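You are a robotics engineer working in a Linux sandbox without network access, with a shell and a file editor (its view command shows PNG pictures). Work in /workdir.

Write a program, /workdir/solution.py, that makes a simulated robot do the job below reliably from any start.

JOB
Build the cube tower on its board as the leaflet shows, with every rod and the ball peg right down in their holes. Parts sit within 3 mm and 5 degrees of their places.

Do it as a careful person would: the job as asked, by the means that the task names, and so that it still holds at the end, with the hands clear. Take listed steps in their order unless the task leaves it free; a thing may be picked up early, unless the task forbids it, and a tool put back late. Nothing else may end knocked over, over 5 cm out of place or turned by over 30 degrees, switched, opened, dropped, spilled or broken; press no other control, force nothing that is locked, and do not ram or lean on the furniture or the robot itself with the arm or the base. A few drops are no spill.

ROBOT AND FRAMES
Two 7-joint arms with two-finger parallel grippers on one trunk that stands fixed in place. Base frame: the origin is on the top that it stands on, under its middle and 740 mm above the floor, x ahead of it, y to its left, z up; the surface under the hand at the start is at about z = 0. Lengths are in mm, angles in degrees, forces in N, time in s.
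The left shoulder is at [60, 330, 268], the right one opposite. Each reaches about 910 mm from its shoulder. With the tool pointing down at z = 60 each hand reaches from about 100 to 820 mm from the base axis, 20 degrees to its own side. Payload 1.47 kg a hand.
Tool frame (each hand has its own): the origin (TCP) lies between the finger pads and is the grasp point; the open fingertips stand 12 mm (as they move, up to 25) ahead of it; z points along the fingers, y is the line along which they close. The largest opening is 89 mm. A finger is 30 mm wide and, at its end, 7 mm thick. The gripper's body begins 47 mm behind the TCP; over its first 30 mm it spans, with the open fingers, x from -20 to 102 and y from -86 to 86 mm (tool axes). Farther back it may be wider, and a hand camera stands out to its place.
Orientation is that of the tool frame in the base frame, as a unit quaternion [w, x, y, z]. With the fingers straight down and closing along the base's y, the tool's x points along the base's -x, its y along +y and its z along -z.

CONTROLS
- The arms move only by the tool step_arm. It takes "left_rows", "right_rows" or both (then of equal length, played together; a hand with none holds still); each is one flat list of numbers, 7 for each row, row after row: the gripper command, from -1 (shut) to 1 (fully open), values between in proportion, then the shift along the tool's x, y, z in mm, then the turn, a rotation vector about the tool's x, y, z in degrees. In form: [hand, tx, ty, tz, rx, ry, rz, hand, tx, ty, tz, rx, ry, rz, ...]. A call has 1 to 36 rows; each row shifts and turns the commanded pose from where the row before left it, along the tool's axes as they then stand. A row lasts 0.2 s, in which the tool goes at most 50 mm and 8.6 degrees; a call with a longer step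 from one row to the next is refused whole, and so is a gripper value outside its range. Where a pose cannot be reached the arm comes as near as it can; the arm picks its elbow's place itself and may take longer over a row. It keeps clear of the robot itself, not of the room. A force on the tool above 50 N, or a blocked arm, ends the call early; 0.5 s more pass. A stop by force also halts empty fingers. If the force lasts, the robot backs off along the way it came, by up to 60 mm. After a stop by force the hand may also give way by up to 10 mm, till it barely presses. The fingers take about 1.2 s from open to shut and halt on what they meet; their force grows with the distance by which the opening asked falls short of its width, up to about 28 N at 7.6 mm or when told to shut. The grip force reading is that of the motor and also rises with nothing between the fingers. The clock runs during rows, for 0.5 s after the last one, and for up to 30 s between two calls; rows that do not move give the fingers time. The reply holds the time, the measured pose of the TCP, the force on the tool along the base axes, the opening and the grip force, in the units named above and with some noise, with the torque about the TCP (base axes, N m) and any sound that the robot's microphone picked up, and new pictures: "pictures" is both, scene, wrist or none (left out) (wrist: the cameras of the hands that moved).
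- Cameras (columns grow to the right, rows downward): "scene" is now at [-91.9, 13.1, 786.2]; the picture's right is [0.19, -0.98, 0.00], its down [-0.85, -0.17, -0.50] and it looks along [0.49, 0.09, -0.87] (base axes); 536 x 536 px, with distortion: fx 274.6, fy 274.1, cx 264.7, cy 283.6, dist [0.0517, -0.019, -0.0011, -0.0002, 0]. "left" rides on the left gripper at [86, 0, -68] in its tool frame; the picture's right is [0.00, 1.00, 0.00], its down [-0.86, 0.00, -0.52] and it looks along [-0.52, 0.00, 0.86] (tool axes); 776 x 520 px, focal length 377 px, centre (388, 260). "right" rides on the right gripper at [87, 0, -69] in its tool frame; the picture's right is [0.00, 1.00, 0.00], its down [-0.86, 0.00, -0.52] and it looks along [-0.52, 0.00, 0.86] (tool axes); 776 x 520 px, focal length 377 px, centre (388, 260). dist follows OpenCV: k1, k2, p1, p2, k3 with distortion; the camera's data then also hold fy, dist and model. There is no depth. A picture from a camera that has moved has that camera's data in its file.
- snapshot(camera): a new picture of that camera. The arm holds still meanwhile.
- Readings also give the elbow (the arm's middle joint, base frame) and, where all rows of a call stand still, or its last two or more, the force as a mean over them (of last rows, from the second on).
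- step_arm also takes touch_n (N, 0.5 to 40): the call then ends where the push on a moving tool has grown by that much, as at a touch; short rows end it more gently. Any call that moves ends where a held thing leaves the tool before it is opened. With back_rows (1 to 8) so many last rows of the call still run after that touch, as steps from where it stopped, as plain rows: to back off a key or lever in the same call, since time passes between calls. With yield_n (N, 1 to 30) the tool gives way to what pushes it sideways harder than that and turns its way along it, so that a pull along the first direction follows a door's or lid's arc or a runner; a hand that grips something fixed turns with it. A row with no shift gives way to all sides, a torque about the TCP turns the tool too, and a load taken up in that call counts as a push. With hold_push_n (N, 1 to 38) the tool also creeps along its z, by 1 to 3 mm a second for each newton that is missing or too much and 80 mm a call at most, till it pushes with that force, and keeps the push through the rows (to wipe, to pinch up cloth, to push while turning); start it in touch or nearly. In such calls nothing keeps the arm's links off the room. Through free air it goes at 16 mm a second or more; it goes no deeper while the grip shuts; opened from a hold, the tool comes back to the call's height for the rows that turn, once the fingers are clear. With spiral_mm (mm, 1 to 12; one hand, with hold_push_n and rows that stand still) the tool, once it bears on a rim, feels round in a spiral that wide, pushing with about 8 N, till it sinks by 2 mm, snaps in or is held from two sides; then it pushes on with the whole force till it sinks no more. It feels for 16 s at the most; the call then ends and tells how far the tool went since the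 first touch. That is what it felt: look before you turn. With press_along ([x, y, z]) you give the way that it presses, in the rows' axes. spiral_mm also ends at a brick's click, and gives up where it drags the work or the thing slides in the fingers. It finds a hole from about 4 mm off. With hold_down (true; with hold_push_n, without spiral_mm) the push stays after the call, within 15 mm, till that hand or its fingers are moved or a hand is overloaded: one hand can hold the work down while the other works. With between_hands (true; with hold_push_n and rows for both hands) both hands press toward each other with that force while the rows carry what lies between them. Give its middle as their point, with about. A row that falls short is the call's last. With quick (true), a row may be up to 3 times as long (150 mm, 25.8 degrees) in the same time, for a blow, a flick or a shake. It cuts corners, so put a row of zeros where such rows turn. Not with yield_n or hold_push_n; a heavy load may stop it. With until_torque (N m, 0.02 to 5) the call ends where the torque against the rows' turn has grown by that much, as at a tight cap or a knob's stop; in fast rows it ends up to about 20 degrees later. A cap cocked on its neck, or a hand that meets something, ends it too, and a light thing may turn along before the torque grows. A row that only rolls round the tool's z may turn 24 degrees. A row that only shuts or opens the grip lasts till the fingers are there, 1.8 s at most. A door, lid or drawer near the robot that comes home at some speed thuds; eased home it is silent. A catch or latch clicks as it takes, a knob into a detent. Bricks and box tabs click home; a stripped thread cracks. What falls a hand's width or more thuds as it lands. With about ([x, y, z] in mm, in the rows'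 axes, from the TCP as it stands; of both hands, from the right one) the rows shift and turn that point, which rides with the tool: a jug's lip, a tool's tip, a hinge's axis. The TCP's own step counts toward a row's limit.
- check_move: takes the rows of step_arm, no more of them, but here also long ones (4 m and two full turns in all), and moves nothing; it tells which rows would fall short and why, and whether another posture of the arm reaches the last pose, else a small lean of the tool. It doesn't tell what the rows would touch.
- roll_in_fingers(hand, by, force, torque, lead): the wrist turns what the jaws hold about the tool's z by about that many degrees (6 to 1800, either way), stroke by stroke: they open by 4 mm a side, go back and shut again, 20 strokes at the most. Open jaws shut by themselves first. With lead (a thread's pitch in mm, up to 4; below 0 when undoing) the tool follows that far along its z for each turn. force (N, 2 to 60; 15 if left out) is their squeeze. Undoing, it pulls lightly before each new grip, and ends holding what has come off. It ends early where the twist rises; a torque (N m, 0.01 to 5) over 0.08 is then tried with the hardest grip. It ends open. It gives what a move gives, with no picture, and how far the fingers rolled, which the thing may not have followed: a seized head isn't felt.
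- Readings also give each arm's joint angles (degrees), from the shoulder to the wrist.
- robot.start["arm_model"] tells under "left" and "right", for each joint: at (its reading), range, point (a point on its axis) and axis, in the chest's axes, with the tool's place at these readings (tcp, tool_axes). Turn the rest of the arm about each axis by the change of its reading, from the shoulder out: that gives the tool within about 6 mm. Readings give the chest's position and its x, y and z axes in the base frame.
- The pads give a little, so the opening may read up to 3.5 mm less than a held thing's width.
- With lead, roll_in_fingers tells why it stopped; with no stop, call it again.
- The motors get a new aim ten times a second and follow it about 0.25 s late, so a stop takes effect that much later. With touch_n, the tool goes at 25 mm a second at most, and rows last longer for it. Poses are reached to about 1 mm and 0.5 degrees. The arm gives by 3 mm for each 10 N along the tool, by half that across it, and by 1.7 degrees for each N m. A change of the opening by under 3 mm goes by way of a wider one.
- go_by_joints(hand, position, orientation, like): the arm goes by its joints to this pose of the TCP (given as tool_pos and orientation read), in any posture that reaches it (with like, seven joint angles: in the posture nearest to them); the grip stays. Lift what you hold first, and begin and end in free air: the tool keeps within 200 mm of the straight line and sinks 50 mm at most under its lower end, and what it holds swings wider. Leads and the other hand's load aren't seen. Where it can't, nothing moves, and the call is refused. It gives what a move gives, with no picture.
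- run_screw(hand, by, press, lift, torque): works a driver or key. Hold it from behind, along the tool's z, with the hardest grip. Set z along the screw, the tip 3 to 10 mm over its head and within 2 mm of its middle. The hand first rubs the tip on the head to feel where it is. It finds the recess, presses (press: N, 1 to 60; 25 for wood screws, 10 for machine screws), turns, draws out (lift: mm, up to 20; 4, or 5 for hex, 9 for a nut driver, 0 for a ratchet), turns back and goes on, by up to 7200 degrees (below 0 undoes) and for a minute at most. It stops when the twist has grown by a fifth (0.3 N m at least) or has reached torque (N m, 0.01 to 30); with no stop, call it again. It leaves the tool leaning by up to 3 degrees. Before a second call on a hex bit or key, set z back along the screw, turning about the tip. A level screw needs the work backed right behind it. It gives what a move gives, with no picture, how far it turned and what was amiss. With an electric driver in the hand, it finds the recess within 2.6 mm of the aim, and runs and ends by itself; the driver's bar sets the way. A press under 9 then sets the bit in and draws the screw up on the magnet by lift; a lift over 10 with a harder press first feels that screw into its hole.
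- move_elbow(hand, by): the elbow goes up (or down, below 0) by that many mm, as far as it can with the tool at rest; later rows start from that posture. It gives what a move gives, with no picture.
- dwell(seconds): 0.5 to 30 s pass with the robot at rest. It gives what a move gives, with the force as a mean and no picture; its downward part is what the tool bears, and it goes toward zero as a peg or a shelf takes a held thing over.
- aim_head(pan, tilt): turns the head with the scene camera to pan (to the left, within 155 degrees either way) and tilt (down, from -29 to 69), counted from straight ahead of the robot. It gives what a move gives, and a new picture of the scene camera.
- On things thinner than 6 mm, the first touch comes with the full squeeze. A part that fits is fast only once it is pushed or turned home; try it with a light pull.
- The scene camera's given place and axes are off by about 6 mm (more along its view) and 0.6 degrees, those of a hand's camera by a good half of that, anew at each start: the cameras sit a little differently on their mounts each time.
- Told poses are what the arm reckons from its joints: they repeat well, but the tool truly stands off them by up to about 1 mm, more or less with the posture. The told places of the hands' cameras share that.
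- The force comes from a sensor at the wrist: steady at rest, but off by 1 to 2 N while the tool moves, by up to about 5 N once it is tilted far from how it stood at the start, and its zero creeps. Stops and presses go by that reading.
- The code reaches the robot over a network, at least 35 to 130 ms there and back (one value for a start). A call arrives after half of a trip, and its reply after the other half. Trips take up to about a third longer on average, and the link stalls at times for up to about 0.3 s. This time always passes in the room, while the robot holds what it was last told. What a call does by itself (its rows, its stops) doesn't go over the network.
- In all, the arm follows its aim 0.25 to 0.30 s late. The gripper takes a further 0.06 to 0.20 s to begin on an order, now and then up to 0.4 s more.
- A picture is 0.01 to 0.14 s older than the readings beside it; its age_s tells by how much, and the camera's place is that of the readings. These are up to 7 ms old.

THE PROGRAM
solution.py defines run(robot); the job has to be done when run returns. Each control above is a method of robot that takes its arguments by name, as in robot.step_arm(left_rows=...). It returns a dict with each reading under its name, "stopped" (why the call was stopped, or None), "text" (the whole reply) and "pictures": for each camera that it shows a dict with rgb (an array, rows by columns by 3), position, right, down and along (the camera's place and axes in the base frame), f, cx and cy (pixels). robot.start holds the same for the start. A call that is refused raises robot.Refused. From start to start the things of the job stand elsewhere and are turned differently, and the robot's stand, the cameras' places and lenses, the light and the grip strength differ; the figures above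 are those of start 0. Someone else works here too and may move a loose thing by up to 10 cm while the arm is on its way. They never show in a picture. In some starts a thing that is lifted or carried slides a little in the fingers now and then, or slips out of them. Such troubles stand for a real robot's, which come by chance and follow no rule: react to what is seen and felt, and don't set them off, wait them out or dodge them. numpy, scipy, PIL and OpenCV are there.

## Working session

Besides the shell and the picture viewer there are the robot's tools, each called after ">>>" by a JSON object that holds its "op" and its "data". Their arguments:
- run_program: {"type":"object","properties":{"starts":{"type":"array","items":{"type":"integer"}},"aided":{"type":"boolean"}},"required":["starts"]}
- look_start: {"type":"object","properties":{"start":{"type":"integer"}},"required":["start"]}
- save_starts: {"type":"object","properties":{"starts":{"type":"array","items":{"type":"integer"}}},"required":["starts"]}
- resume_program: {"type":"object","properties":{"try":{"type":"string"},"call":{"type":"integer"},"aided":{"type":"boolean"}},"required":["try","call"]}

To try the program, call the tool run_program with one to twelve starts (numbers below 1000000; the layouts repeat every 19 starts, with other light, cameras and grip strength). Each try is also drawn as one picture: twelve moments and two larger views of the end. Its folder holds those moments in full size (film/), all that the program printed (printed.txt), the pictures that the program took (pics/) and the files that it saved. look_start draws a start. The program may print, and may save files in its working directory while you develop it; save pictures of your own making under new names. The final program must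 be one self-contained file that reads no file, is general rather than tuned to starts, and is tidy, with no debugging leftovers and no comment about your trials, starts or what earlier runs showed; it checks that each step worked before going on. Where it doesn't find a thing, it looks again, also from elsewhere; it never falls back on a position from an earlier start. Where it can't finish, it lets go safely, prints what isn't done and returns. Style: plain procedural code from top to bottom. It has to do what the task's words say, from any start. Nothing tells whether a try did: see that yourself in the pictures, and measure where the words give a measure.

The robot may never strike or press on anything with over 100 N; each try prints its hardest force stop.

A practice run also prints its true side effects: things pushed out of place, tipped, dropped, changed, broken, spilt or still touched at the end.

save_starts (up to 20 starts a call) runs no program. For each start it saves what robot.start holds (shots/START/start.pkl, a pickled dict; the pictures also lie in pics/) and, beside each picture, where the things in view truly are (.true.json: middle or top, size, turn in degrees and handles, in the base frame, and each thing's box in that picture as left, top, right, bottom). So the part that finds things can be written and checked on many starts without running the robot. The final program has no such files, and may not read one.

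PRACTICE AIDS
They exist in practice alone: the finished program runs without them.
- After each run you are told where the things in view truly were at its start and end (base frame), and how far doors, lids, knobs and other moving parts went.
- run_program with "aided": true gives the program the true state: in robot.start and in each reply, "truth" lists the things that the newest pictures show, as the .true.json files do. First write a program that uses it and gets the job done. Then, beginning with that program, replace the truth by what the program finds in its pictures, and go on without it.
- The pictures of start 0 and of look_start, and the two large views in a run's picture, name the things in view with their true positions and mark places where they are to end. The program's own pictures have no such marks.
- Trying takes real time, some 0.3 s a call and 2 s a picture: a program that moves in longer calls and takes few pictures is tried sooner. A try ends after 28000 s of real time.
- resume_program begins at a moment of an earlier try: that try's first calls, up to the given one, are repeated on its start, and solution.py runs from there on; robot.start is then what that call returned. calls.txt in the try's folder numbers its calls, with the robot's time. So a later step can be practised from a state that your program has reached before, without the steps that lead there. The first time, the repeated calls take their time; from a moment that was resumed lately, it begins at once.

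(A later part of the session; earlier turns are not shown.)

```bash
cd /workdir; cat src/57_things.py src/58_fallen.py src/60_start.py
```

```text
# ---------------------------------------------------------------- finding the loose things

LEVEL = [5, 5, 0.7, 0.01, 0.01, 6]  # how far a thing that rests level may be off


def lacking(job, kind):
    held = [arm.load for arm in job.arm.values() if arm.load is not None]
    return KIT[kind] - sum(item.kind == kind for item in job.things + job.built + held)


def missing(job):
    return sum(lacking(job, kind) for kind in KIT)


def loose(job, kind):
    return [item for item in job.things if item.kind == kind]


def known(items, item):
    return any(other is item for other in items)


def forget(job, item):
    """Drops a thing, and the rods that stood in it, from what is known."""
    job.things = [other for other in job.things if other is not item and other.rack is not item]


def lose(job, item):
    """Forgets a thing that is not as it was thought to be, and notes where to look for it."""
    forget(job, item)
    job.lost_at = item.T[:3, 3]


def setbacks(job, item):
    """How many grasps have gone wrong at a part that lay like this one."""
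    return sum(other.kind == item.kind and distance(other.T, item.T) < 8
               and abs(abs(other.T[2, 2]) - abs(item.T[2, 2])) < 0.3 for other in job.failed)


def mask_leaflet(job, view):
    """Takes the leaflet, whose drawings have the parts' colours, out of a view."""
    for leaflet in loose(job, "leaflet"):
        sheet = patch(LEAFLET_WIDTH / 2, LEAFLET_HEIGHT / 2, 0, spacing=20)
        sheet = apply(leaflet.T @ SHEET, sheet + (0, LEAFLET_HEIGHT / 2, 0))
        ahead = sheet[(sheet - view.T[:3, 3]) @ view.T[:3, 2] > 40]
        if len(ahead) > 2:
            cover(view.clear, project(view, ahead), 0)
    return view


def screens(job, item):
    """What may hide a thing: the things near it, what the hands hold, the arms' feet, the mast."""
    blocks = [block(pose(arm.shoulder * (1, 1, 0)), (0, 0, 260), 48) for arm in job.arm.values()]
    blocks.append(block(pose(), (0, 0, 260), 48))
    held = [thing(arm.load.kind, tool_pose(job, hand) @ arm.load.T)
            for hand, arm in job.arm.items() if arm.load is not None]
    for other in job.things + job.built + held:
        if other is not item and other.kind != "leaflet" and distance(other.T, item.T) < 260 \
                and other.T[2, 3] > item.T[2, 3] - (45 if item.kind in ("rod", "peg") else 3):
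            blocks += blocks_of(other)
    return blocks


def is_new(job, item):
    """Whether a thing would be clear of the table and of all known things, but for their holes."""
    if setbacks(job, item) > 1:
        return False
    if item.kind == "rack":
        points = patch(RACK_HALF[0] - 10, RACK_HALF[1] - 10, 0, spacing=15)
    else:
        points = balls_of(item.kind)[:1 if item.kind == "peg" else None, :3]
    points = apply(item.T, points)
    if item.kind == "rod" and abs(item.T[2, 2]) > 0.9:
        points = points[points[:, 2] > item.T[2, 3] - 6]
    blocks = [one for other in job.things + job.built for one in blocks_of(other)
              if not (item.kind in CUBES and other.kind == "rod" and known(job.built, other))]
    return points[:, 2].min() > 2 and gaps(points[None], 0, blocks).min() > 0


def turn_to_holes(job, item, views):
    """Turns a link's or cube's pose by a quarter if that puts its holes on the faces that have them."""
    def darkness(T):
        values = []
        for view, x, side in product(views, CUBES[item.kind], (-1, 1)):
            mouth = np.array([x, 0, side * CUBE_HALF])
            points = apply(T, mouth + np.vstack([2.5 * ring(12), 10 * ring(12)]))
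            eye, pixels = view.T[:3, 3], project(view, points)
            facing = unit(eye - points[0]) @ T[:3, 2] * side
            blocks = screens(job, item) + blocks_of(thing(item.kind, T))
            if facing > 0.4 and sample(view.clear, pixels).min() > 0.99 \
                    and not hidden(points[:12] + 2 * side * T[:3, 2], eye, blocks).any():
                inner, outer = np.log(np.median(sample(view.rgb, pixels)[:, 0].reshape(2, 12), 1))
                values.append(facing * np.clip(outer - inner - 0.3, -0.3, 0.3))
        return sum(values)

    turns = [(0, 0, 0), (90, 0, 0), (0, 90, 0)][:3 if item.kind == "cube" else 2]
    item.T = max((item.T @ pose(turn=turn) for turn in turns), key=darkness)


def best_fit(job, item, views, reach):
    """A thing refined in the views that show it best: near, whole and from above."""
    def worth(view):
        ray = view.T[:3, 3] - item.T[:3, 3]
        points = apply(item.T, outline(item.kind, apply(inverse(item.T), view.T[:3, 3]))[0][::5])
        return sample(view.clear, project(view, points)).mean() ** 3 * ray[2] ** 2 / (ray @ ray) ** 1.5

    views = sorted(views, key=worth)[-2:]
    spread = [2, 2, 1, 2, 2, 2] if item.askew else LEVEL
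    fits = [refine(item, [view], spread, reach, screens(job, item)) for view in views]
    fit = max(fits, key=lambda fit: fit.support * min(fit.share + 0.2, 1))
    if not item.askew:
        fit.T[2, 3] = item.T[2, 3]
    if item.kind in CUBES:
        turn_to_holes(job, fit, views)
    return fit


def guesses(job, kind, views, area):
    """Rough poses at which the pictures have the colours of such a thing."""
    if kind == "rack":
        layers = [("wood", patch(63, 37, 20, spacing=3), 1),
                  ("wood", patch(80, 54, 10, hollow=9, spacing=3), -0.7)]
        found = peaks(match(views, area, 3, np.arange(0, 180, 6), layers), 0.35, 40, 10)
        return [shifted(T, UP * RACK_HALF[2]) for _, T in found]
    if kind == "peg":
        found = peaks(match(views, area, 2, [0], [("yellow", 7 * ring(10) + 32 * UP, 1)]), 0.3, 25, 4)
        racks = [(rack, hole) for rack in loose(job, "rack") for hole in RACK_HOLES]
        homes = [rack.T @ pose(hole + UP * (PEG_REACH - RACK_DEPTH)) for rack, hole in racks]
        return [next((home for home in homes if distance(home, shifted(T, UP * 38)) < 12),
                     shifted(T, UP * PEG_REACH)) for _, T in found]
    places = np.outer(CUBES[kind], (1, 0, 0))
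    layers = [(kind, copies(patch(12, 12, height, hollow=3), places), 0.5) for height in (2, 27)]
    layers.append((kind, copies(patch(21, 21, 14, hollow=3), places), -0.4))
    yaws = np.arange(0, 90, 10) if kind == "cube" else np.arange(0, 180, 4)
    return [shifted(T, UP * CUBE_HALF) for _, T in peaks(match(views, area, 2.5, yaws, layers), 0.42, 20, 10)]


def find(job, kind, views, area):
    """Adds the things of this kind that the views show in an area and that are not yet known."""
    hopes = [thing(kind, T) for T in guesses(job, kind, views, area)]
    fits = [best_fit(job, item, views, 6) for item in hopes if is_new(job, item)]
    find.debug = [(f.T[:3, 3].round(1), round(heading(f.T[:3, 0]), 1), round(f.support, 2), round(f.share, 2)) for f in fits]  # dbg
    for fit in sorted(fits, key=lambda fit: -fit.support):
        if fit.support > 0.55 and fit.share > 0.6 and is_new(job, fit) and lacking(job, kind):
            job.things.append(fit)


def rod_shows(job, rod, view):
    """Whether a rod stands in its rack's hole; None where the view cannot tell."""
    mouth, top = (apply(rod.T, 2.5 * ring(8) + UP * height) for height in (-13, ROD_HALF))
    both, eye = np.vstack([mouth, top]), view.T[:3, 3]
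    above_rack = [item for item in screens(job, rod) if item[0] is not rod.rack.T]
    if sample(view.clear, project(view, both)).min() < 1 or unit(eye - top[0])[2] < 0.7 \
            or hidden(both + UP, eye, above_rack).any():
        return None
    wood = sample(view.rgb, project(view, apply(rod.T, 14 * ring(16) - 12 * UP)))
    votes = (np.median(sample(view.rgb, project(view, mouth))[:, 1]) > 0.4 * np.median(wood[:, 1]),
             sample(looks(view, "wood"), project(view, top)).mean() < 0.4,
             refine(rod, [view], [0.5, 0.5, 0.5, 1, 1, 0.01], 2, screens(job, rod)).support > 0.38)
    return sum(votes) >= 2


def count_rods(job, rack, views):
    """Brings the rods of a rack up to date with its pose and with what the views show."""
    for index, hole in enumerate(RACK_HOLES):
        listed = [rod for rod in loose(job, "rod") if rod.rack is rack and rod.hole == index]
        rod = listed[0] if listed else thing("rod", None, rack=rack, hole=index)
        rod.T = rack.T @ pose(hole + UP * (ROD_HALF - RACK_DEPTH))
        if any(distance(peg.T, rod.T) < 15 for peg in loose(job, "peg")):
            forget(job, rod)
        elif listed or lacking(job, "rod") and is_new(job, rod):
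            nearest = sorted(views, key=lambda view: distance(view.T, rod.T))
            answers = (rod_shows(job, rod, view) for view in nearest)
            there = next((answer for answer in answers if answer is not None), None)
            if there and not listed:
                job.things.append(rod)
            elif listed and there is not None and not there:
                lose(job, rod)


def take_stock(job, views, area, kinds=("rack", "red", "brown", "cube", "peg")):
    """Looks in these views for all that is lacking and stands as it was laid out."""
    for kind in kinds:
        if lacking(job, kind):
            find(job, kind, views, area)
    for rack in loose(job, "rack"):
        count_rods(job, rack, views)


def check_things(job, views, point):
    """Measures anew the things round point, and forgets those that are no longer there."""
    for item in list(job.things):
        if item.kind in KIT and item.rack is None and np.linalg.norm(item.T[:2, 3] - point[:2]) < 170:
            fit = best_fit(job, item, views, 4)
            if fit.share > 0.35 and fit.support > 0.55:
                item.T = fit.T
            elif fit.share > 0.6 and fit.support < (0.3 if item.kind == "rod" else 0.4):
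                lose(job, item)


def update(job, view, point):
    """Checks the things round point against a close view, and finds again those that have moved."""
    check_things(job, [view], point)
    take_stock(job, [view], around(point, 220))


# ---------------------------------------------------------------- finding a part that has fallen

ANY_WAY = [4, 4, 4, 6, 6, 6]  # how far a rough guess of a fallen part may be off


def plain_edges(job, view):
    """A mask that is 0 along the edges of the board and the racks, and 1 elsewhere."""
    mask = np.ones_like(view.clear)
    for item in [job.board] + loose(job, "rack"):
        half = blocks_of(item)[0][1]
        for points, _ in box_edges(np.zeros(3), half, apply(inverse(item.T), view.T[:3, 3])):
            pixels = np.clip(project(view, apply(item.T, points)), -4000, 4000)
            cv2.polylines(mask, [np.int32(pixels)], False, 0, 6)
    return mask


def bar_middles(view, radius, mask):
    """How much each pixel lies midway between two straight edges, at this distance from both."""
    colours = np.float32(cv2.GaussianBlur(view.rgb, (0, 0), 0.7) @ CONTRAST)
    slopes = [cv2.Sobel(colours, -1, *order, scale=1 / 8) for order in ((1, 0), (0, 1))]
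    size, best = view.clear.shape[::-1], 0
    for x, y, _ in ring(24)[:12]:
        stroke = np.zeros((15, 15), np.float32)
        cv2.line(stroke, np.int32(np.round([7 + 7 * y, 7 - 7 * x])), np.int32(np.round([7 - 7 * y, 7 + 7 * x])), 1)
        slope = cv2.filter2D(slopes[0] * float(x) + slopes[1] * float(y), -1, stroke / stroke.sum())
        edge = cv2.dilate(mask * above(np.linalg.norm(slope, axis=2), 0.018, 0.02), np.ones((2, 2)))
        sides = [cv2.warpAffine(edge, np.array([[1, 0, r * x], [0, 1, r * y]]), size) for r in (radius, -radius)]
        best = np.maximum(best, np.minimum(*sides))
    return best


def votes(job, kind, views, grid):
    """How much the views show, at each point of a grid, a piece of such a part that is not known."""
    total, count = 0, 0.6
    blocks = [one for item in job.things + job.built if item.kind in WIDTH for one in blocks_of(item)]
    blocks += [block(pose(arm.shoulder * (1, 1, 0)), (55, 55, 10)) for arm in job.arm.values()]
    for view in views:
        scale = view.focal[0] / ((grid[..., 0, :].mean((0, 1)) - view.T[:3, 3]) @ view.T[:3, 2] - 15)
        if kind == "rod":
            likeness = bar_middles(view, ROD_RADIUS * scale, plain_edges(job, view))
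        else:
            likeness = cv2.GaussianBlur(looks(view, "yellow" if kind == "peg" else kind), (0, 0), 8 * scale)
        unknown = view.clear.copy()
        for T, half, rounding, _ in blocks:
            cover(unknown, project(view, apply(T, CORNERS * (half + rounding + 1))), 0)
        pixels = project(view, grid)
        trust = sample(unknown, pixels)
        total, count = total + trust * sample(likeness, pixels), count + trust
    return total / count


def lying(middle, axis, along):
    """The pose with this middle whose axis number along (x or z) points so, and whose y is level."""
    level = unit(np.cross(UP, axis) + (0, 1e-6, 0))
    T = pose(middle)
    T[:3, :3] = np.transpose([axis, level, np.cross(axis, level)] if along == 0
                             else [np.cross(level, axis), level, axis])
    return T


def rough_poses(job, kind, views, point, reach):
    """Poses near point, in any attitude, at which the views may show such a part; best first."""
    step = np.array([2.0, 2.0, 3.0]) * (1 if kind == "rod" else 1.5)
    corner = np.array([point[0] - reach, point[1] - reach, 5 if kind == "rod" else 13])
    top = max([40] + [item.T[2, 3] for item in job.built if distance(item.T, pose(point)) < reach + 150]) + 45
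    size = ((2 * reach, 2 * reach, top) / step).astype(int)
    grid = corner + np.moveaxis(np.indices(size), 0, -1) * step
    volume = np.pad(votes(job, kind, views, grid) - 0.0004 * grid[..., 2], 1)
    marks = np.linspace(-18, 18, 7) if kind == "rod" else np.array(CUBES.get(kind, [0.0]))
    first = 0 if kind == "rod" else marks[0]
    axes = np.vstack([UP] + [ring(36 if kind == "rod" else 90) * np.cos(tilt) + UP * np.sin(tilt)
                             for tilt in np.radians(np.arange(-40, 41, 10))])[:None if len(marks) > 1 else 1]
    anchors = np.column_stack(np.unravel_index(np.argsort(-volume, axis=None)[:3000], volume.shape))
    scores = np.zeros((len(anchors), len(axes)))
    for mark in marks - first:
        cells = np.clip(anchors[:, None] + np.round(mark * axes / step).astype(int), 0, size + 1)
        scores += volume[tuple(np.moveaxis(cells, -1, 0))] / len(marks)
    scores += 0.02 * (np.abs(axes[:, 2]) % 1 < 0.01)
    axes, scores = axes[scores.argmax(1)], scores.max(1)
    middles = corner + (anchors - 1) * step - first * axes
    poses = []
    while scores.max() > 0.25 and len(poses) < (10 if kind == "rod" else 4):
        k = scores.argmax()
        poses.append(lying(middles[k], axes[k], 0 if len(marks) in (2, 3) else 2))
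        scores[np.linalg.norm(middles - middles[k], axis=1) < 12] = 0
    return poses


def resting_poses(job, kind, T):
    """Poses near T in which a part would rest level: on the table, on a thing or in a hole."""
    floors, poses, middle = [0.0], [], T[:3, 3]
    reach = PEG_REACH if kind == "peg" else ROD_HALF
    for item in job.things + job.built:
        if item.kind in CUBES or item.kind in ("board", "rack"):
            floors += [place[2, 3] + half[2] for place, half, _, _ in blocks_of(item)
                       if (np.abs(apply(inverse(place), middle)) < half)[:2].all()]
            depth = RACK_DEPTH if item.kind == "rack" else HOLE_DEPTH
            poses += [pose(hole + UP * (reach - depth)) for hole in holes_of(item)
                      if kind in ("peg", "rod")[:1 if item.kind == "rack" else 2] and np.linalg.norm((hole - middle)[:2]) < 6]
    for floor in floors:
        foot = np.array([*middle[:2], floor])
        if kind in CUBES:
            poses += [pose(foot + UP * CUBE_HALF, UP * (heading(T[:3, 0]) + yaw))
                      for yaw in ((0, 30, 60) if kind == "cube" else (0,))]
        elif kind == "rod" and abs(T[2, 2]) < 0.9:
            poses.append(lying(foot + UP * ROD_RADIUS, unit(T[:3, 2] * (1, 1, 0)), 2))
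        else:
            poses.append(pose(foot + UP * reach))
        if kind == "peg":
            poses += [lying(foot + UP * BALL_RADIUS, unit(axis + 0.25 * UP), 2) for axis in ring(18)]
    return [place for place in poses if abs(place[2, 3] - middle[2]) < (25 if kind == "rod" else 9)]


def askew_poses(kind, T):
    """The ways in which a part may be turned that a rough pose leaves open."""
    if kind == "peg":
        return [T] + [lying(T[:3, 3], unit(axis + UP), 2) for axis in ring(8)]
    turn = {"rod": (0, 0, 0), "cube": UP}.get(kind, (1, 0, 0))
    return [T @ pose(turn=np.multiply(turn, angle)) for angle in (0, 30, -30)[:1 if kind == "rod" else 3]]


def fit_fallen(job, item, views, level):
    """A part fitted to several views, resting level or askew; its support is that of the two best."""
    blocks = screens(job, item)
    fit = refine(item, views, LEVEL if level else ANY_WAY, 5, blocks)
    if level:
        fit.T[2, 3] = item.T[2, 3]
    if item.kind in CUBES:
        turn_to_holes(job, fit, views)
    singles = [refine(fit, [view], [0.6] * 6, 2, blocks) for view in views]
    fit.support = np.mean(sorted([0] + [one.support * min(1, one.share + 0.4) for one in singles])[-2:])
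    fit.support -= 0 if level else 0.1
    fit.fallen, fit.askew = True, not level
    return fit


def rests(job, item):
    """Whether a part touches the table or another thing, and lies on this side of the wall."""
    balls = balls_of(item.kind)
    centres = apply(item.T, balls[:, :3])
    blocks = [one for other in job.things + job.built for one in blocks_of(other)]
    gap = min((centres[:, 2] - balls[:, 3]).min(), gaps(centres[None], balls[:, 3], blocks).min())
    return gap < 3 and centres[:, 1].max() < job.wall + 8


def find_fallen(job, kind, views, point, least):
    """Adds a part of this kind that several views show near point, however it lies."""
    fits = [fit_fallen(job, thing(kind, slot.T), views, True) for slot in job.slots[:1] if slot.kind == kind]
    for rough in rough_poses(job, kind, views, point, 170.0):
        for poses, level in ((resting_poses(job, kind, rough), True), (askew_poses(kind, rough), False)):
            fits += [fit_fallen(job, thing(kind, T), views, level) for T in poses]
    fits = [fit for fit in fits if is_new(job, fit) and rests(job, fit)]
    find_fallen.debug = fits  # dbg
    best = max(fits, key=lambda fit: fit.support, default=None)
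    if best is not None: print("  fallen", kind, best.T[:3, 3].round(1), round(angle_between(best.T[:3, 2], UP)), best.askew, round(best.support, 2))  # dbg
    if best is not None and best.support > least:
        job.things.append(best)


# ---------------------------------------------------------------- getting to know the table

def look(job, hand, goals):
    """A picture from the first of these tool poses that the hand can get to: none, or one."""
    take_turn(job, hand)
    return [mask_leaflet(job, hand_view(job, hand))] if go_to_any(job, hand, goals) else []


def bearing(job, hand, point):
    """The yaw at which the wrist is in the middle of its range, with the hand over point."""
    return heading(np.asarray(point) - job.arm[hand].shoulder)


def look_down(job, hand, point, reach=380.0, turn=0.0):
    """A picture of the table round this point, from above."""
    ahead = bearing(job, hand, point) + turn
    return look(job, hand, [viewpoint(job, hand, point, reach + more, ahead + by, lean)
                            for more, lean in ((0, -6), (0, 6), (90, -6), (180, -6))
                            for by in (0, 50, -50, 100, -100)])


def locate_board(job):
    """Finds the board roughly with the scene camera, turning the head if need be."""
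    for pan in (None, 0, 25, -25):
        reply = job.reading if pan is None else job.robot.aim_head(pan=pan, tilt=58)
        view = new_view(reply["pictures"]["scene"])
        job.board = find_board(view)
        if job.board is not None:
            return view
    raise Trouble("the board is not to be seen")


def locate_wall(job):
    """Looks for the wall while the left arm is over the board, where it does not hide it."""
    for pan in (None, 30, 55):
        reply = (job.robot.snapshot(camera="scene") if pan is None
                 else job.robot.aim_head(pan=pan, tilt=50))
        wall = find_wall([new_view(reply["pictures"]["scene"])])
        if wall is not None:
            job.wall = wall - 10
            return


def learn_camera(job, hand):
    """Measures the board, and how the hand's camera sits, in pictures from several sides."""
    middle, views = job.board.T[:3, 3], []
    ahead = bearing(job, hand, middle)
    for more in (0, 40):
        for turn, height, back in ((-100, 190, 0), (0, 110, 0), (100, 190, 0), (0, 220, 50)):
            views += look(job, hand, [
                pointing_down(middle + UP * (height + more + up), ahead + turn * share) @ pose((-back, 0, 0))
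                for up in (0, 60) for share in (1, 0.6)])
        board, fix = calibrate(job.board, views)
        if board is not None:
            job.arm[hand].camera_fix, job.board.T = fix, board.T
            return
    raise Trouble("the %s camera does not make out the board's holes" % hand)


def locate_leaflet(job, hand):
    views = []
    for aside in (0, 150, -150):
        point = job.board.T[:3, 3] + (300, aside, 60)
        views += look(job, hand, [viewpoint(job, hand, point, 440, 180 + by * SIDE[hand], lean)
                                  for lean in (20, 10) for by in (10, 30, 50)])
        leaflet = find_leaflet(views, job.board)
        if leaflet is not None:
            job.things.append(leaflet)
            job.unseen = job.unseen[:1]
            return


def table_area(job):
    x, y = job.board.T[:2, 3]
    return max(x - 380, 10), x + 440, y - 590, y + 590


def survey(job, hand, turn=0.0, reach=380.0):
    """Pictures of this hand's side of the table."""
    x, y = job.board.T[:2, 3]
    views = []
    for ahead, aside in ((-120, 150), (-120, 400), (130, 400), (130, 150)):
        views += look_down(job, hand, (x + ahead, y + SIDE[hand] * aside, 0), reach, turn)
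    return views


def inspect(job, point, turn, least):
    """Looks from three sides for all that is lacking round a point of the table."""
    hand = job.busy if SIDE[job.busy] * point[1] > -130 else HANDS[1 - HANDS.index(job.busy)]
    take_turn(job, hand)
    set_grip(job, hand, 89.0)
    views = []
    for reach, by in ((280, 0), (300, 90), (300, -90)):
        views += look_down(job, hand, point, reach, turn + by)
    if not views:
        return
    check_things(job, views, point)
    take_stock(job, views, around(point, 300), ["rack"])
    for kind in WIDTH:
        if lacking(job, kind) and len(views) > 1:
            find_fallen(job, kind, views, point, least)
    take_stock(job, views, around(point, 300))


def search(job):
    """Looks for what is lacking: where something was last lost, then farther and farther off."""
    x, y = job.board.T[:2, 3]
    start = (job.board.T[:3, 3] if job.lost_at is None else job.lost_at) * (1, 1, 0)
    spots = plane_grid((max(x - 200, 130), x + 20, x + 220), y + np.arange(-450, 451, 225), 0).reshape(-1, 3)
    spots = [start] + sorted(spots, key=lambda spot: np.linalg.norm(spot - start))
    for turn, least in ((0, 0.5), (45, 0.42)):
        for spot in spots:
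            if missing(job):
                inspect(job, spot, turn, least)
        if missing(job):
            job.failed = []
    job.given_up = missing(job)


def learn_table(job):
    view = locate_board(job)
    centres, radii, _ = robot_balls(job.arm["left"], joints(job, "left")[None], 89.0)
    job.wall = max((find_wall([view]) or 465) - 10, (centres[0, :, 1] + radii).max() + 11)
    x, y = job.board.T[:2, 3]
    job.things.append(job.board)
    job.unseen = [block(pose(), (3000, 3000, 60)), block(pose((x + 350, y, 0)), (150, 400, 135)),
                  block(pose((x + 400, y, 0)), (125, 400, 265))]
    learn_camera(job, "left")
    locate_wall(job)
    locate_leaflet(job, "left")
    views = survey(job, "left")
    job.wall = (find_wall(views) or job.wall + 6) - 6
    learn_camera(job, "right")
    take_stock(job, views + survey(job, "right"), table_area(job))
    for turn, hand in product((70, -70), HANDS[::-1]):
        if missing(job):
            take_stock(job, survey(job, hand, turn, 330), table_area(job))
    job.unseen = job.unseen[1:]
```

```bash
cd /workdir; cat src/70_grasp.py src/80_build.py
```

```text
# ---------------------------------------------------------------- choosing a grasp

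TURNS = {"rod": 18, "peg": 18, "cube": 4, "red": 2, "brown": 2}  # in how many ways it looks alike
DETOUR = 200  # the cost of setting a part down to grip it anew
LEANS = (0, -12, 12, -24, 24, -36, -48)
FINGER_LEVEL = {"rod": -3, "peg": -12, "cube": -10, "red": -10, "brown": -10}
SIDE_LEANS = {"rod": (-90, -80, -70), "peg": (-90, -75, -60), "cube": (-90, -75, -60)}


def new_grip(kind, lean, level, roll=0, yaw=0, width=None):
    """A tool pose in a part's frame; the fingers reach down to level, and not past the part's side.

    Only a grip that is neither rolled nor turned serves to put the part in.
    """
    sine, cosine = abs(np.sin(np.radians(lean))), np.cos(np.radians(lean))
    beyond = 10 * sine + 15 * cosine + 1 - WIDTH[kind] / 2 if lean <= -60 else 0
    pad = (-max(beyond, 0), 0, level + 10 * cosine + 15 * sine)
    T = pose(turn=(roll, 0, 0)) @ pointing_down(pad, yaw, lean) @ pose((0, 0, -15))
    return SimpleNamespace(T=T, width=width or WIDTH[kind], direct=roll == yaw == 0)


def grips_on(kind):
    """Grips from above; from the side, for a part that has fallen over; and for tight spots."""
    grips = [new_grip(kind, lean, FINGER_LEVEL[kind]) for lean in LEANS]
    grips += [new_grip(kind, lean, -10) for lean in SIDE_LEANS.get(kind, ())]
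    if kind == "rod":
        grips.append(new_grip(kind, -90, 8))
        grips += [new_grip(kind, -90, level, 90, width=2 * ROD_HALF) for level in (-15, -2, -28)]
    elif kind == "cube":
        grips.append(new_grip(kind, -90, -15, 90))
    elif kind == "red":
        grips += [new_grip(kind, 0, 6.5, roll, 90) for roll in range(-90, 91, 30)]
        grips += [new_grip(kind, lean, 2, roll) for lean in (0, -30) for roll in (90, -90)]
    elif kind == "brown":
        grips += [new_grip(kind, lean, -5, roll) for lean in (0, -24) for roll in (90, 60, 30, -30, -60, -90)]
    return grips


def alike(kind, T):
    """The poses in which a part looks as it does at T."""
    flips = (0,) if kind == "peg" else (0, 180)
    return [T @ pose(turn=(flip, 0, 0)) @ pose(turn=UP * yaw)
            for flip in flips for yaw in np.arange(TURNS[kind]) * 360 / TURNS[kind]]


def approach(tool):
    return np.array([drawn_back(tool, by) for by in (HOVER, 38, 25, 14, 6, 0)])


def best_station(job, hand, places, grip, blocks, plays=(16, 8)):
    """Of these poses of a part, the one at which a hand with this grip has most room.

    The hand has to get there and back. Gives the cost, the part's pose, the opening of the
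    fingers and the posture at HOVER off it; or None.
    """
    options = []
    for place, play in product(places, plays):
        tool, opening = place @ grip.T, grip.width + play
        room = hand_gaps(approach(tool), opening, blocks).min(0)
        if room.min() >= 0:
            twist = abs((facing(tool) - bearing(job, hand, tool[:3, 3]) + 180) % 360 - 180)
            cost = 4 * max(0, 6 - room[2:].min()) + (16 - play) + 0.03 * twist
            options.append((cost, place, opening))
    best = None
    for cost, place, opening in sorted(options, key=lambda option: option[0]):
        if best is not None and cost > best.cost - 4:
            break
        posture, effort = best_posture(job, hand, approach(place @ grip.T)[[0, 2, 5]], opening, blocks)
        if posture is not None and (best is None or cost + effort < best.cost):
            best = SimpleNamespace(cost=cost + effort, place=place, opening=opening, posture=posture)
    return best


def put_station(job, hand, slot, grip, blocks):
    places = [place for place in alike(slot.kind, slot.T) if place[2, 2] > 0]
    return best_station(job, hand, places, grip, blocks) if grip.direct else None


def plan_grasp(job, item, slot, hands=HANDS, tight=False):
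    """The hand and grip with which a part is best taken up and put in its slot, or None.

    Where no grip does both, the plan has no put station: the part is first set down elsewhere.
    Where there is no room at all, the fingers may pass more tightly.
    """
    hands = sorted(hands, key=lambda hand: np.linalg.norm(job.arm[hand].shoulder - item.T[:3, 3]))
    own = [(T, half, rounding, -3.0) for T, half, rounding, _ in blocks_of(item)]
    places, options, best = alike(item.kind, item.T), [], None
    for grip, hand in product(grips_on(item.kind), hands):
        tilts = np.array([tilt(place @ grip.T) for place in places])
        cost = 0.45 * tilts.min() + (0.15 * tilt(grip.T) if grip.direct else DETOUR)
        if tilts.min() < 50:
            options.append((cost + 8 * hands.index(hand) + 60 * tight, hand, grip,
                            [places[k] for k in np.flatnonzero(tilts < tilts.min() + 8)]))
    for cost, hand, grip, places in sorted(options, key=lambda option: option[0]):
        if best is not None and cost > best.cost - 4:
            break
        blocks = obstacles(job, hand, item, job.busy == hand, tight)
        take = best_station(job, hand, places, grip, blocks + own, (8, 5) if tight else (16, 8))
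        if take is not None and (best is None or cost + take.cost < best.cost):
            put = put_station(job, hand, slot, grip, obstacles(job, hand, item, job.busy == hand))
            cost += take.cost + (DETOUR * grip.direct if put is None else put.cost)
            if best is None or cost < best.cost:
                best = SimpleNamespace(cost=cost, hand=hand, grip=grip, take=take, put=put,
                                       item=item, tight=tight)
    return best if best or tight else plan_grasp(job, item, slot, hands, True)


def choose_part(job, slot):
    """A grasp on a part for this slot; those near the tower go first, while it is still low."""
    def off_board(item):
        return np.abs(apply(inverse(job.board.T), item.T[:3, 3])[:2]).max() - BOARD_HALF[0]

    plans = []
    for item in sorted(loose(job, slot.kind), key=lambda item: off_board(item) + 300 * setbacks(job, item)):
        plan = plan_grasp(job, item, slot)
        if plan is not None:
            in_the_way = item.fallen and off_board(item) < 60 and setbacks(job, item) < 2
            if plan.cost < 45 or in_the_way:
                return plan
            plans.append(plan)
    return min(plans, key=lambda plan: plan.cost + 60 * setbacks(job, plan.item), default=None)


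def slots_of(job):
    """The leaflet's places, in order, each with its kind of part and its pose."""
    foot = shifted(job.board.T, -UP * BOARD_HALF[2])
    return [thing(kind, foot @ pose((x, y, height), (0, 0, direction)))
            for kind, places, height, direction in STEPS for x, y in places]


# ---------------------------------------------------------------- taking up and setting down

def take(job, plan):
    """Takes a part up, after a close look at it and at what lies round it."""
    hand, item, arm = plan.hand, plan.item, job.arm[plan.hand]
    turned = inverse(item.T) @ plan.take.place
    planned = plan.take.place @ plan.grip.T
    set_grip(job, hand, plan.take.opening)
    arm.avoided.append(plan.take.posture)
    travel(job, hand, drawn_back(planned, HOVER), plan.take.posture)
    update(job, mask_leaflet(job, hand_view(job, hand)), item.T[:3, 3])
    if not known(job.things, item):
        job.failed.append(item)
        raise Trouble("the %s is no longer where it was" % NAMES[item.kind])
    goal, blocks = item.T @ turned @ plan.grip.T, obstacles(job, hand, item, tight=plan.tight)
    if distance(goal, planned) > 12 or np.linalg.norm(turn_between(goal, planned)) > 25 \
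            or hand_gaps(approach(goal), arm.opening, blocks).min() < -1.2:
        raise Trouble("things round the %s have moved" % NAMES[item.kind])
    glide(job, hand, drawn_back(goal, HOVER - 5))
    glide(job, hand, goal, pace=5, touch_n=6)
    if distance(tool_pose(job, hand), goal) > 3:
        give_up(job, item, "the fingers met something on their way to the %s")
    set_grip(job, hand, 0.0)
    if not -3.5 < opening_now(job, hand) - plan.grip.width < 1.5:
        set_grip(job, hand, plan.take.opening)
        give_up(job, item, "the fingers did not close on the %s")
    held = inverse(plan.grip.T)
    slack = apply(inverse(tool_pose(job, hand)), item.T[:3, 3]) - held[:3, 3]
    arm.load = thing(item.kind, shifted(held, slack * (1, 0, 1)), width=plan.grip.width,
                     direct=plan.grip.direct, taken=goal)
    forget(job, item)
    glide(job, hand, shifted(goal, UP * 16), pace=6)
    glide(job, hand, shifted(goal, UP * HOVER), pace=15)
    arm.avoided.pop()


def give_up(job, item, reason):
    """Ends a grasp that went wrong; the part has to be looked for anew."""
    job.failed.append(item)
    lose(job, item)
    raise Trouble(reason % NAMES[item.kind])


def let_go(job, hand, opening):
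    job.arm[hand].load = None
    set_grip(job, hand, opening)
    glide(job, hand, drawn_back(job.arm[hand].aim, 50), pace=12)


def on_table(load, tool):
    """The tool, turned as given, over the origin and so high that its load just touches the table."""
    part = tool @ load.T
    lowest = min(T[2, 3] - np.abs(T[2, :3]) @ half - rounding
                 for T, half, rounding, _ in blocks_of(thing(load.kind, part)))
    return shifted(tool, -np.array([part[0, 3], part[1, 3], lowest]))


def ways_to_set_down(load):
    """Tool poses that set a part down: a link so far righted that it tips upright; or as it lay."""
    ways = []
    for side in (1, -1) if load.kind in ("red", "brown") else ():
        axis = side * (load.taken @ load.T)[:3, 2]
        for left in range(0, 39, 2):
            turn = unit(np.cross(axis, UP)) * (angle_between(axis, UP) - left)
            tool = on_table(load, pose(turn=turn) @ load.taken)
            balls = hand_balls(load.width + 6)
            if tilt(tool) < 55 and (apply(tool, balls[:, :3])[:, 2] - balls[:, 3]).min() > 0:
                ways.append(tool)
                break
    return ways + [on_table(load, load.taken)]


def set_down(job, hand):
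    """Sets the held part down on a free spot of the table, and lets go."""
    arm, load = job.arm[hand], job.arm[hand].load
    blocks = obstacles(job, hand)
    del blocks[1]  # the table
    x, y = job.board.T[:2, 3]
    spots = plane_grid(x + np.arange(-140, 141, 20), y + SIDE[hand] * np.arange(140, 421, 20), 0).reshape(-1, 3)
    worth = np.minimum(gaps(spots[:, None], 0, blocks).min(1), 110) - 0.05 * np.hypot(*(spots[:, :2] - (x, y)).T)
    for tool in ways_to_set_down(load):
        goals = np.array([pose(spot, UP * (bearing(job, hand, spot) + by - facing(tool))) @ tool
                          for spot in spots[np.argsort(-worth)[:40:4]] for by in (0, 60, -60, 120, -120)])
        room = np.minimum(hand_gaps(goals, load.width + 16, blocks, load).min(1), 25)
        goals = [shifted(goals[k], UP * 30) for k in np.argsort(-room, kind="stable") if room[k] > 3]
        if goals and go_to_any(job, hand, goals):
            break
    depth = arm.aim[2, 3] - on_table(load, arm.aim)[2, 3] + 5
    glide(job, hand, shifted(arm.aim, -UP * depth), pace=4, touch_n=4)
    job.lost_at = arm.aim[:3, 3]
    let_go(job, hand, load.width + 6)


# ---------------------------------------------------------------- putting in

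def check_load(job, hand, view):
    """Measures how the held part sits in the fingers, in case it has slid."""
    load = job.arm[hand].load
    held = thing(load.kind, view.tool @ load.T)
    if load.kind in CUBES:
        spread, axes = [2, 0.3, 3, 0.7, 3, 0.5], view.tool
    else:
        spread, axes = [0.3, 0.3, 4, 0.5, 0.5, 0.01], np.eye(4)
    fits = [refine(thing(load.kind, shifted(held.T, -UP * sunk)), [view], spread, 4, axes=axes)
            for sunk in (0, 5, 10)]
    fit = max(fits, key=lambda fit: fit.support - 0.01 * distance(fit.T, held.T))
    moved = inverse(held.T) @ fit.T  # dbg
    print("   load", moved[:3, 3].round(1), turn_between(np.eye(4), moved).round(1), [float(round(f.support, 2)) for f in fits])  # dbg
    if fit.support > 0.5:
        sunk = shifted(held.T, UP * (fit.T - held.T)[2, 3])
        load.T = inverse(view.tool) @ (fit.T if load.kind in CUBES else sunk)


def move_tower(job, old, new):
    """Notes that the whole tower has slid on the table, so that a part of it went from old to new."""
    turn = pose(turn=UP * turn_between(old, new)[2])
    slide = shifted(turn, (new[:3, 3] - apply(turn, old[:3, 3])) * (1, 1, 0))
    for item in [job.board] + job.built + job.slots:
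        item.T = slide @ item.T


def locate_tower(job):
    """Measures anew where the board stands, from above."""
    board = job.board
    layers = [("wood", patch(87, 87, 20, hollow=16), 1), ("wood", patch(104, 104, 10, hollow=8), -1)]
    for turn in (0, 80, -80):
        views = look_down(job, job.busy, board.T[:3, 3], 330 + job.slots[0].T[2, 3], turn)
        if views:
            found = match(views, around(board.T[:2, 3], 130), 2, heading(board.T[:3, 0]) + np.arange(-40, 41, 2), layers)
            for _, T in peaks(found, 0.3, most=1):
                fit = refine(thing("board", shifted(T, UP * BOARD_HALF[2])), views, LEVEL, 5)
                print("   tower", fit.T[:3, 3].round(1), heading(fit.T[:3, 0]), fit.support)  # dbg
                move_tower(job, board.T, fit.T)
                return


def seat_of(job, place, kind, view):
    """The pose at which a part fits the tower as it stands in this view; None if that is unclear."""
    ends = [-50, 50] if kind in ("red", "brown") else [0]
    wanted, found = apply(place, np.outer(ends, (1, 0, 0))), []
    holes = [(item, index, hole) for item in [job.board] + job.built if item.kind not in ("rod", "peg")
             for index, hole in enumerate(holes_of(item))]
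    for point in wanted:
        carrier, index, _ = min(holes, key=lambda hole: np.linalg.norm(hole[2] - point))
        for reach in (3, 8):
            spread = [reach / 2, reach / 2, 0.7, 0.4, 0.4, reach / 4]
            fit = refine(carrier, [view], spread, reach, screens(job, carrier))
            print("   seat", (holes_of(fit)[index] - point)[:2].round(1), round(fit.support, 2), round(fit.share, 2))  # dbg
            if fit.support > 0.5 or fit.share < 0.2:
                break
        else:
            return None
        fit = fit if fit.support > 0.5 else carrier
        found.append(holes_of(fit)[index])
    turn = heading(found[-1] - found[0]) - heading(wanted[-1] - wanted[0]) if len(ends) > 1 else 0
    seat = shifted(place @ pose(turn=UP * turn), (np.mean(found, 0) - place[:3, 3]) * (1, 1, 0))
    if carrier is job.board or distance(seat, place) > 2.5:
        move_tower(job, carrier.T, fit.T)
    return seat


def twist_in(job, hand):
    """Presses on the held part and twists it to and fro, so that it slides off a hole's chamfer."""
    arm = job.arm[hand]
    pressed = shifted(arm.aim, -UP * 2.5) @ arm.load.T
    widest = 0 if arm.load.kind in CUBES else 10 if tilt(arm.aim) < 40 else 5
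    for twist in (widest, widest / 2, 0):
        poses = [pressed @ pose(turn=UP * twist * share) @ inverse(arm.load.T)
                 for share in (0, 0.5, 1, 0.5, 0, -0.5, -1, -0.5, 0)]
        room = hand_gaps(np.array(poses), arm.load.width, obstacles(job, hand))
        if (room >= np.minimum(room[0] - 0.5, 0)).all():
            move_through(job, hand, poses)
            return


def lower(job, hand, place):
    """Lowers the held part as far as it goes; gives how high over place it has come to rest."""
    goal = place @ inverse(job.arm[hand].load.T)
    glide(job, hand, shifted(goal, UP * 18))
    height = np.inf
    for attempt in range(5):
        if attempt:
            twist_in(job, hand)
        glide(job, hand, shifted(goal, -UP * 7), pace=2.5, touch_n=5)
        before, height = height, (tool_pose(job, hand) - goal)[2, 3]
        print("      %.1f" % height)  # dbg
        if height < 1.5 or height > before - 0.2:
            break
    return height


def put_in(job, hand, slot, put):
    """Puts the held part into its slot and lets go; gives the pose at which it is left."""
    arm, kind = job.arm[hand], slot.kind
    turned = inverse(slot.T) @ put.place
    arm.avoided.append(put.posture)
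    travel(job, hand, shifted(put.place @ inverse(arm.load.T), UP * 28), put.posture)
    for aside in np.vstack([0 * UP, 2.2 * ring(4)[[0, 2, 1, 3]], 0 * UP, 4 * ring(2)]):
        view = hand_view(job, hand)
        check_load(job, hand, view)
        place = seat_of(job, slot.T @ turned, kind, view)
        if place is None:
            locate_tower(job)
            raise Trouble("the tower is not where it was")
        height = lower(job, hand, place @ pose(aside))
        if -6 <= height < 3:
            job.lost_at = place[:3, 3]
            let_go(job, hand, put.opening)
            return place
        glide(job, hand, shifted(arm.aim, UP * (28 - height)), pace=6)
    set_down(job, hand)
    raise Trouble("the %s does not go into its place" % NAMES[kind])


def confirm(job, hand, slot, place):
    """Looks at the part that was just put in, and counts it as built if it sits right."""
    item = thing(slot.kind, place)
    spread = [1.5, 1.5, 2, 1.5, 1.5, 1.5] if slot.kind in CUBES else [0.5, 0.5, 2, 1, 1, 0.01]
    fit = refine(item, [hand_view(job, hand)], spread, 3, screens(job, item))
    print("   built", (fit.T[:3, 3] - slot.T[:3, 3]).round(1), turn_between(place, fit.T).round(1), round(fit.support, 2), round(fit.share, 2))  # dbg
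    if fit.support < 0.45 or (fit.T - place)[2, 3] > 2.8:
        raise Trouble("the %s does not seem to sit in its place" % NAMES[slot.kind])
    job.built.append(fit if slot.kind in CUBES else item)


# ---------------------------------------------------------------- the job

def found_in_place(job, slot):
    """Counts a part as built that the search has found sitting right in this slot."""
    for item in loose(job, slot.kind):
        turn = min(np.linalg.norm(turn_between(place, slot.T)) for place in alike(item.kind, item.T))
        upright = angle_between(item.T[:3, 2], UP) < 4
        if distance(item.T, slot.T) < 2.8 and (turn < 4 if item.kind in CUBES else upright):
            forget(job, item)
            job.built.append(item)
            return True
    return False


def back_off(job):
    """After a trouble: lets the fingers settle, and lifts the hand if it is close to anything."""
    hand = job.busy
    arm = job.arm[hand]
    glide(job, hand, arm.aim)
    if hand_gaps(arm.aim[None], arm.opening, obstacles(job, hand), arm.load).min() < 15:
        glide(job, hand, shifted(arm.aim, UP * 40) if arm.load else drawn_back(arm.aim, HOVER), pace=10)


def fetch(job, slot):
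    """Gets a part for this slot into a hand."""
    plan = choose_part(job, slot)
    if plan is not None and plan.hand != job.busy:
        take_turn(job, plan.hand)
        plan = plan_grasp(job, plan.item, slot, [plan.hand])
    if plan is None:
        for item in loose(job, slot.kind):
            job.failed.append(item)
            lose(job, item)
        raise Trouble("no %s can be gripped" % NAMES[slot.kind])
    print(slot.kind, plan.hand, round(tilt(plan.grip.T)), plan.item.T[:3, 3].round(1), job.reading["t"], round(plan.cost))  # dbg
    take(job, plan)


def fill(job, slot):
    """Fills one slot of the tower, trying again after each trouble. False if it stays empty."""
    for attempt in range(12):
        try:
            if attempt:
                back_off(job)
            if job.arm[job.busy].load is None:
                if missing(job) > job.given_up or not loose(job, slot.kind):
                    search(job)
                if not loose(job, slot.kind):
                    return False
                if found_in_place(job, slot):
                    return True
                fetch(job, slot)
            hand, load = job.busy, job.arm[job.busy].load
            grip = SimpleNamespace(T=inverse(load.T), width=load.width, direct=load.direct)
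            put = put_station(job, hand, slot, grip, obstacles(job, hand))
            if put is None:
                set_down(job, hand)
                raise Trouble("the %s has to be gripped another way" % NAMES[slot.kind])
            confirm(job, hand, slot, put_in(job, hand, slot, put))
            return True
        except Trouble as trouble:
            print("Trying again:", trouble)
    return False


def withdraw(job):
    """Sets down what is still held, and takes the hand away from the tower."""
    for _ in range(3):
        try:
            back_off(job)
            if job.arm[job.busy].load is not None:
                set_down(job, job.busy)
            park(job, job.busy)
            return
        except Trouble as trouble:
            print("Trying again:", trouble)


def new_job(robot):
    return SimpleNamespace(
        robot=robot, reading=robot.start, arm={hand: new_arm(robot.start, hand) for hand in HANDS},
        busy=None,  # the hand that works; the other is parked
        board=None, wall=None, slots=[], built=[],
        things=[],  # all that stands loose on the table
        unseen=[],  # blocks in the places that have not been looked at yet
        failed=[],  # the parts, as they were thought to lie, at which a grasp went wrong
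        lost_at=None, given_up=0)


def run(robot):
    job = new_job(robot)
    try:
        learn_table(job)
        job.slots = slots_of(job)
        while job.slots and fill(job, job.slots[0]):
            job.slots.pop(0)
            for arm in job.arm.values():
                arm.avoided = []
        if job.slots:
            print("Not done; still to put in:", ", ".join(NAMES[slot.kind] for slot in job.slots))
        else:
            print("The tower is built.")
    except Trouble as trouble:
        print("Nothing is built:", trouble)
    if job.busy is not None:
        withdraw(job)
```

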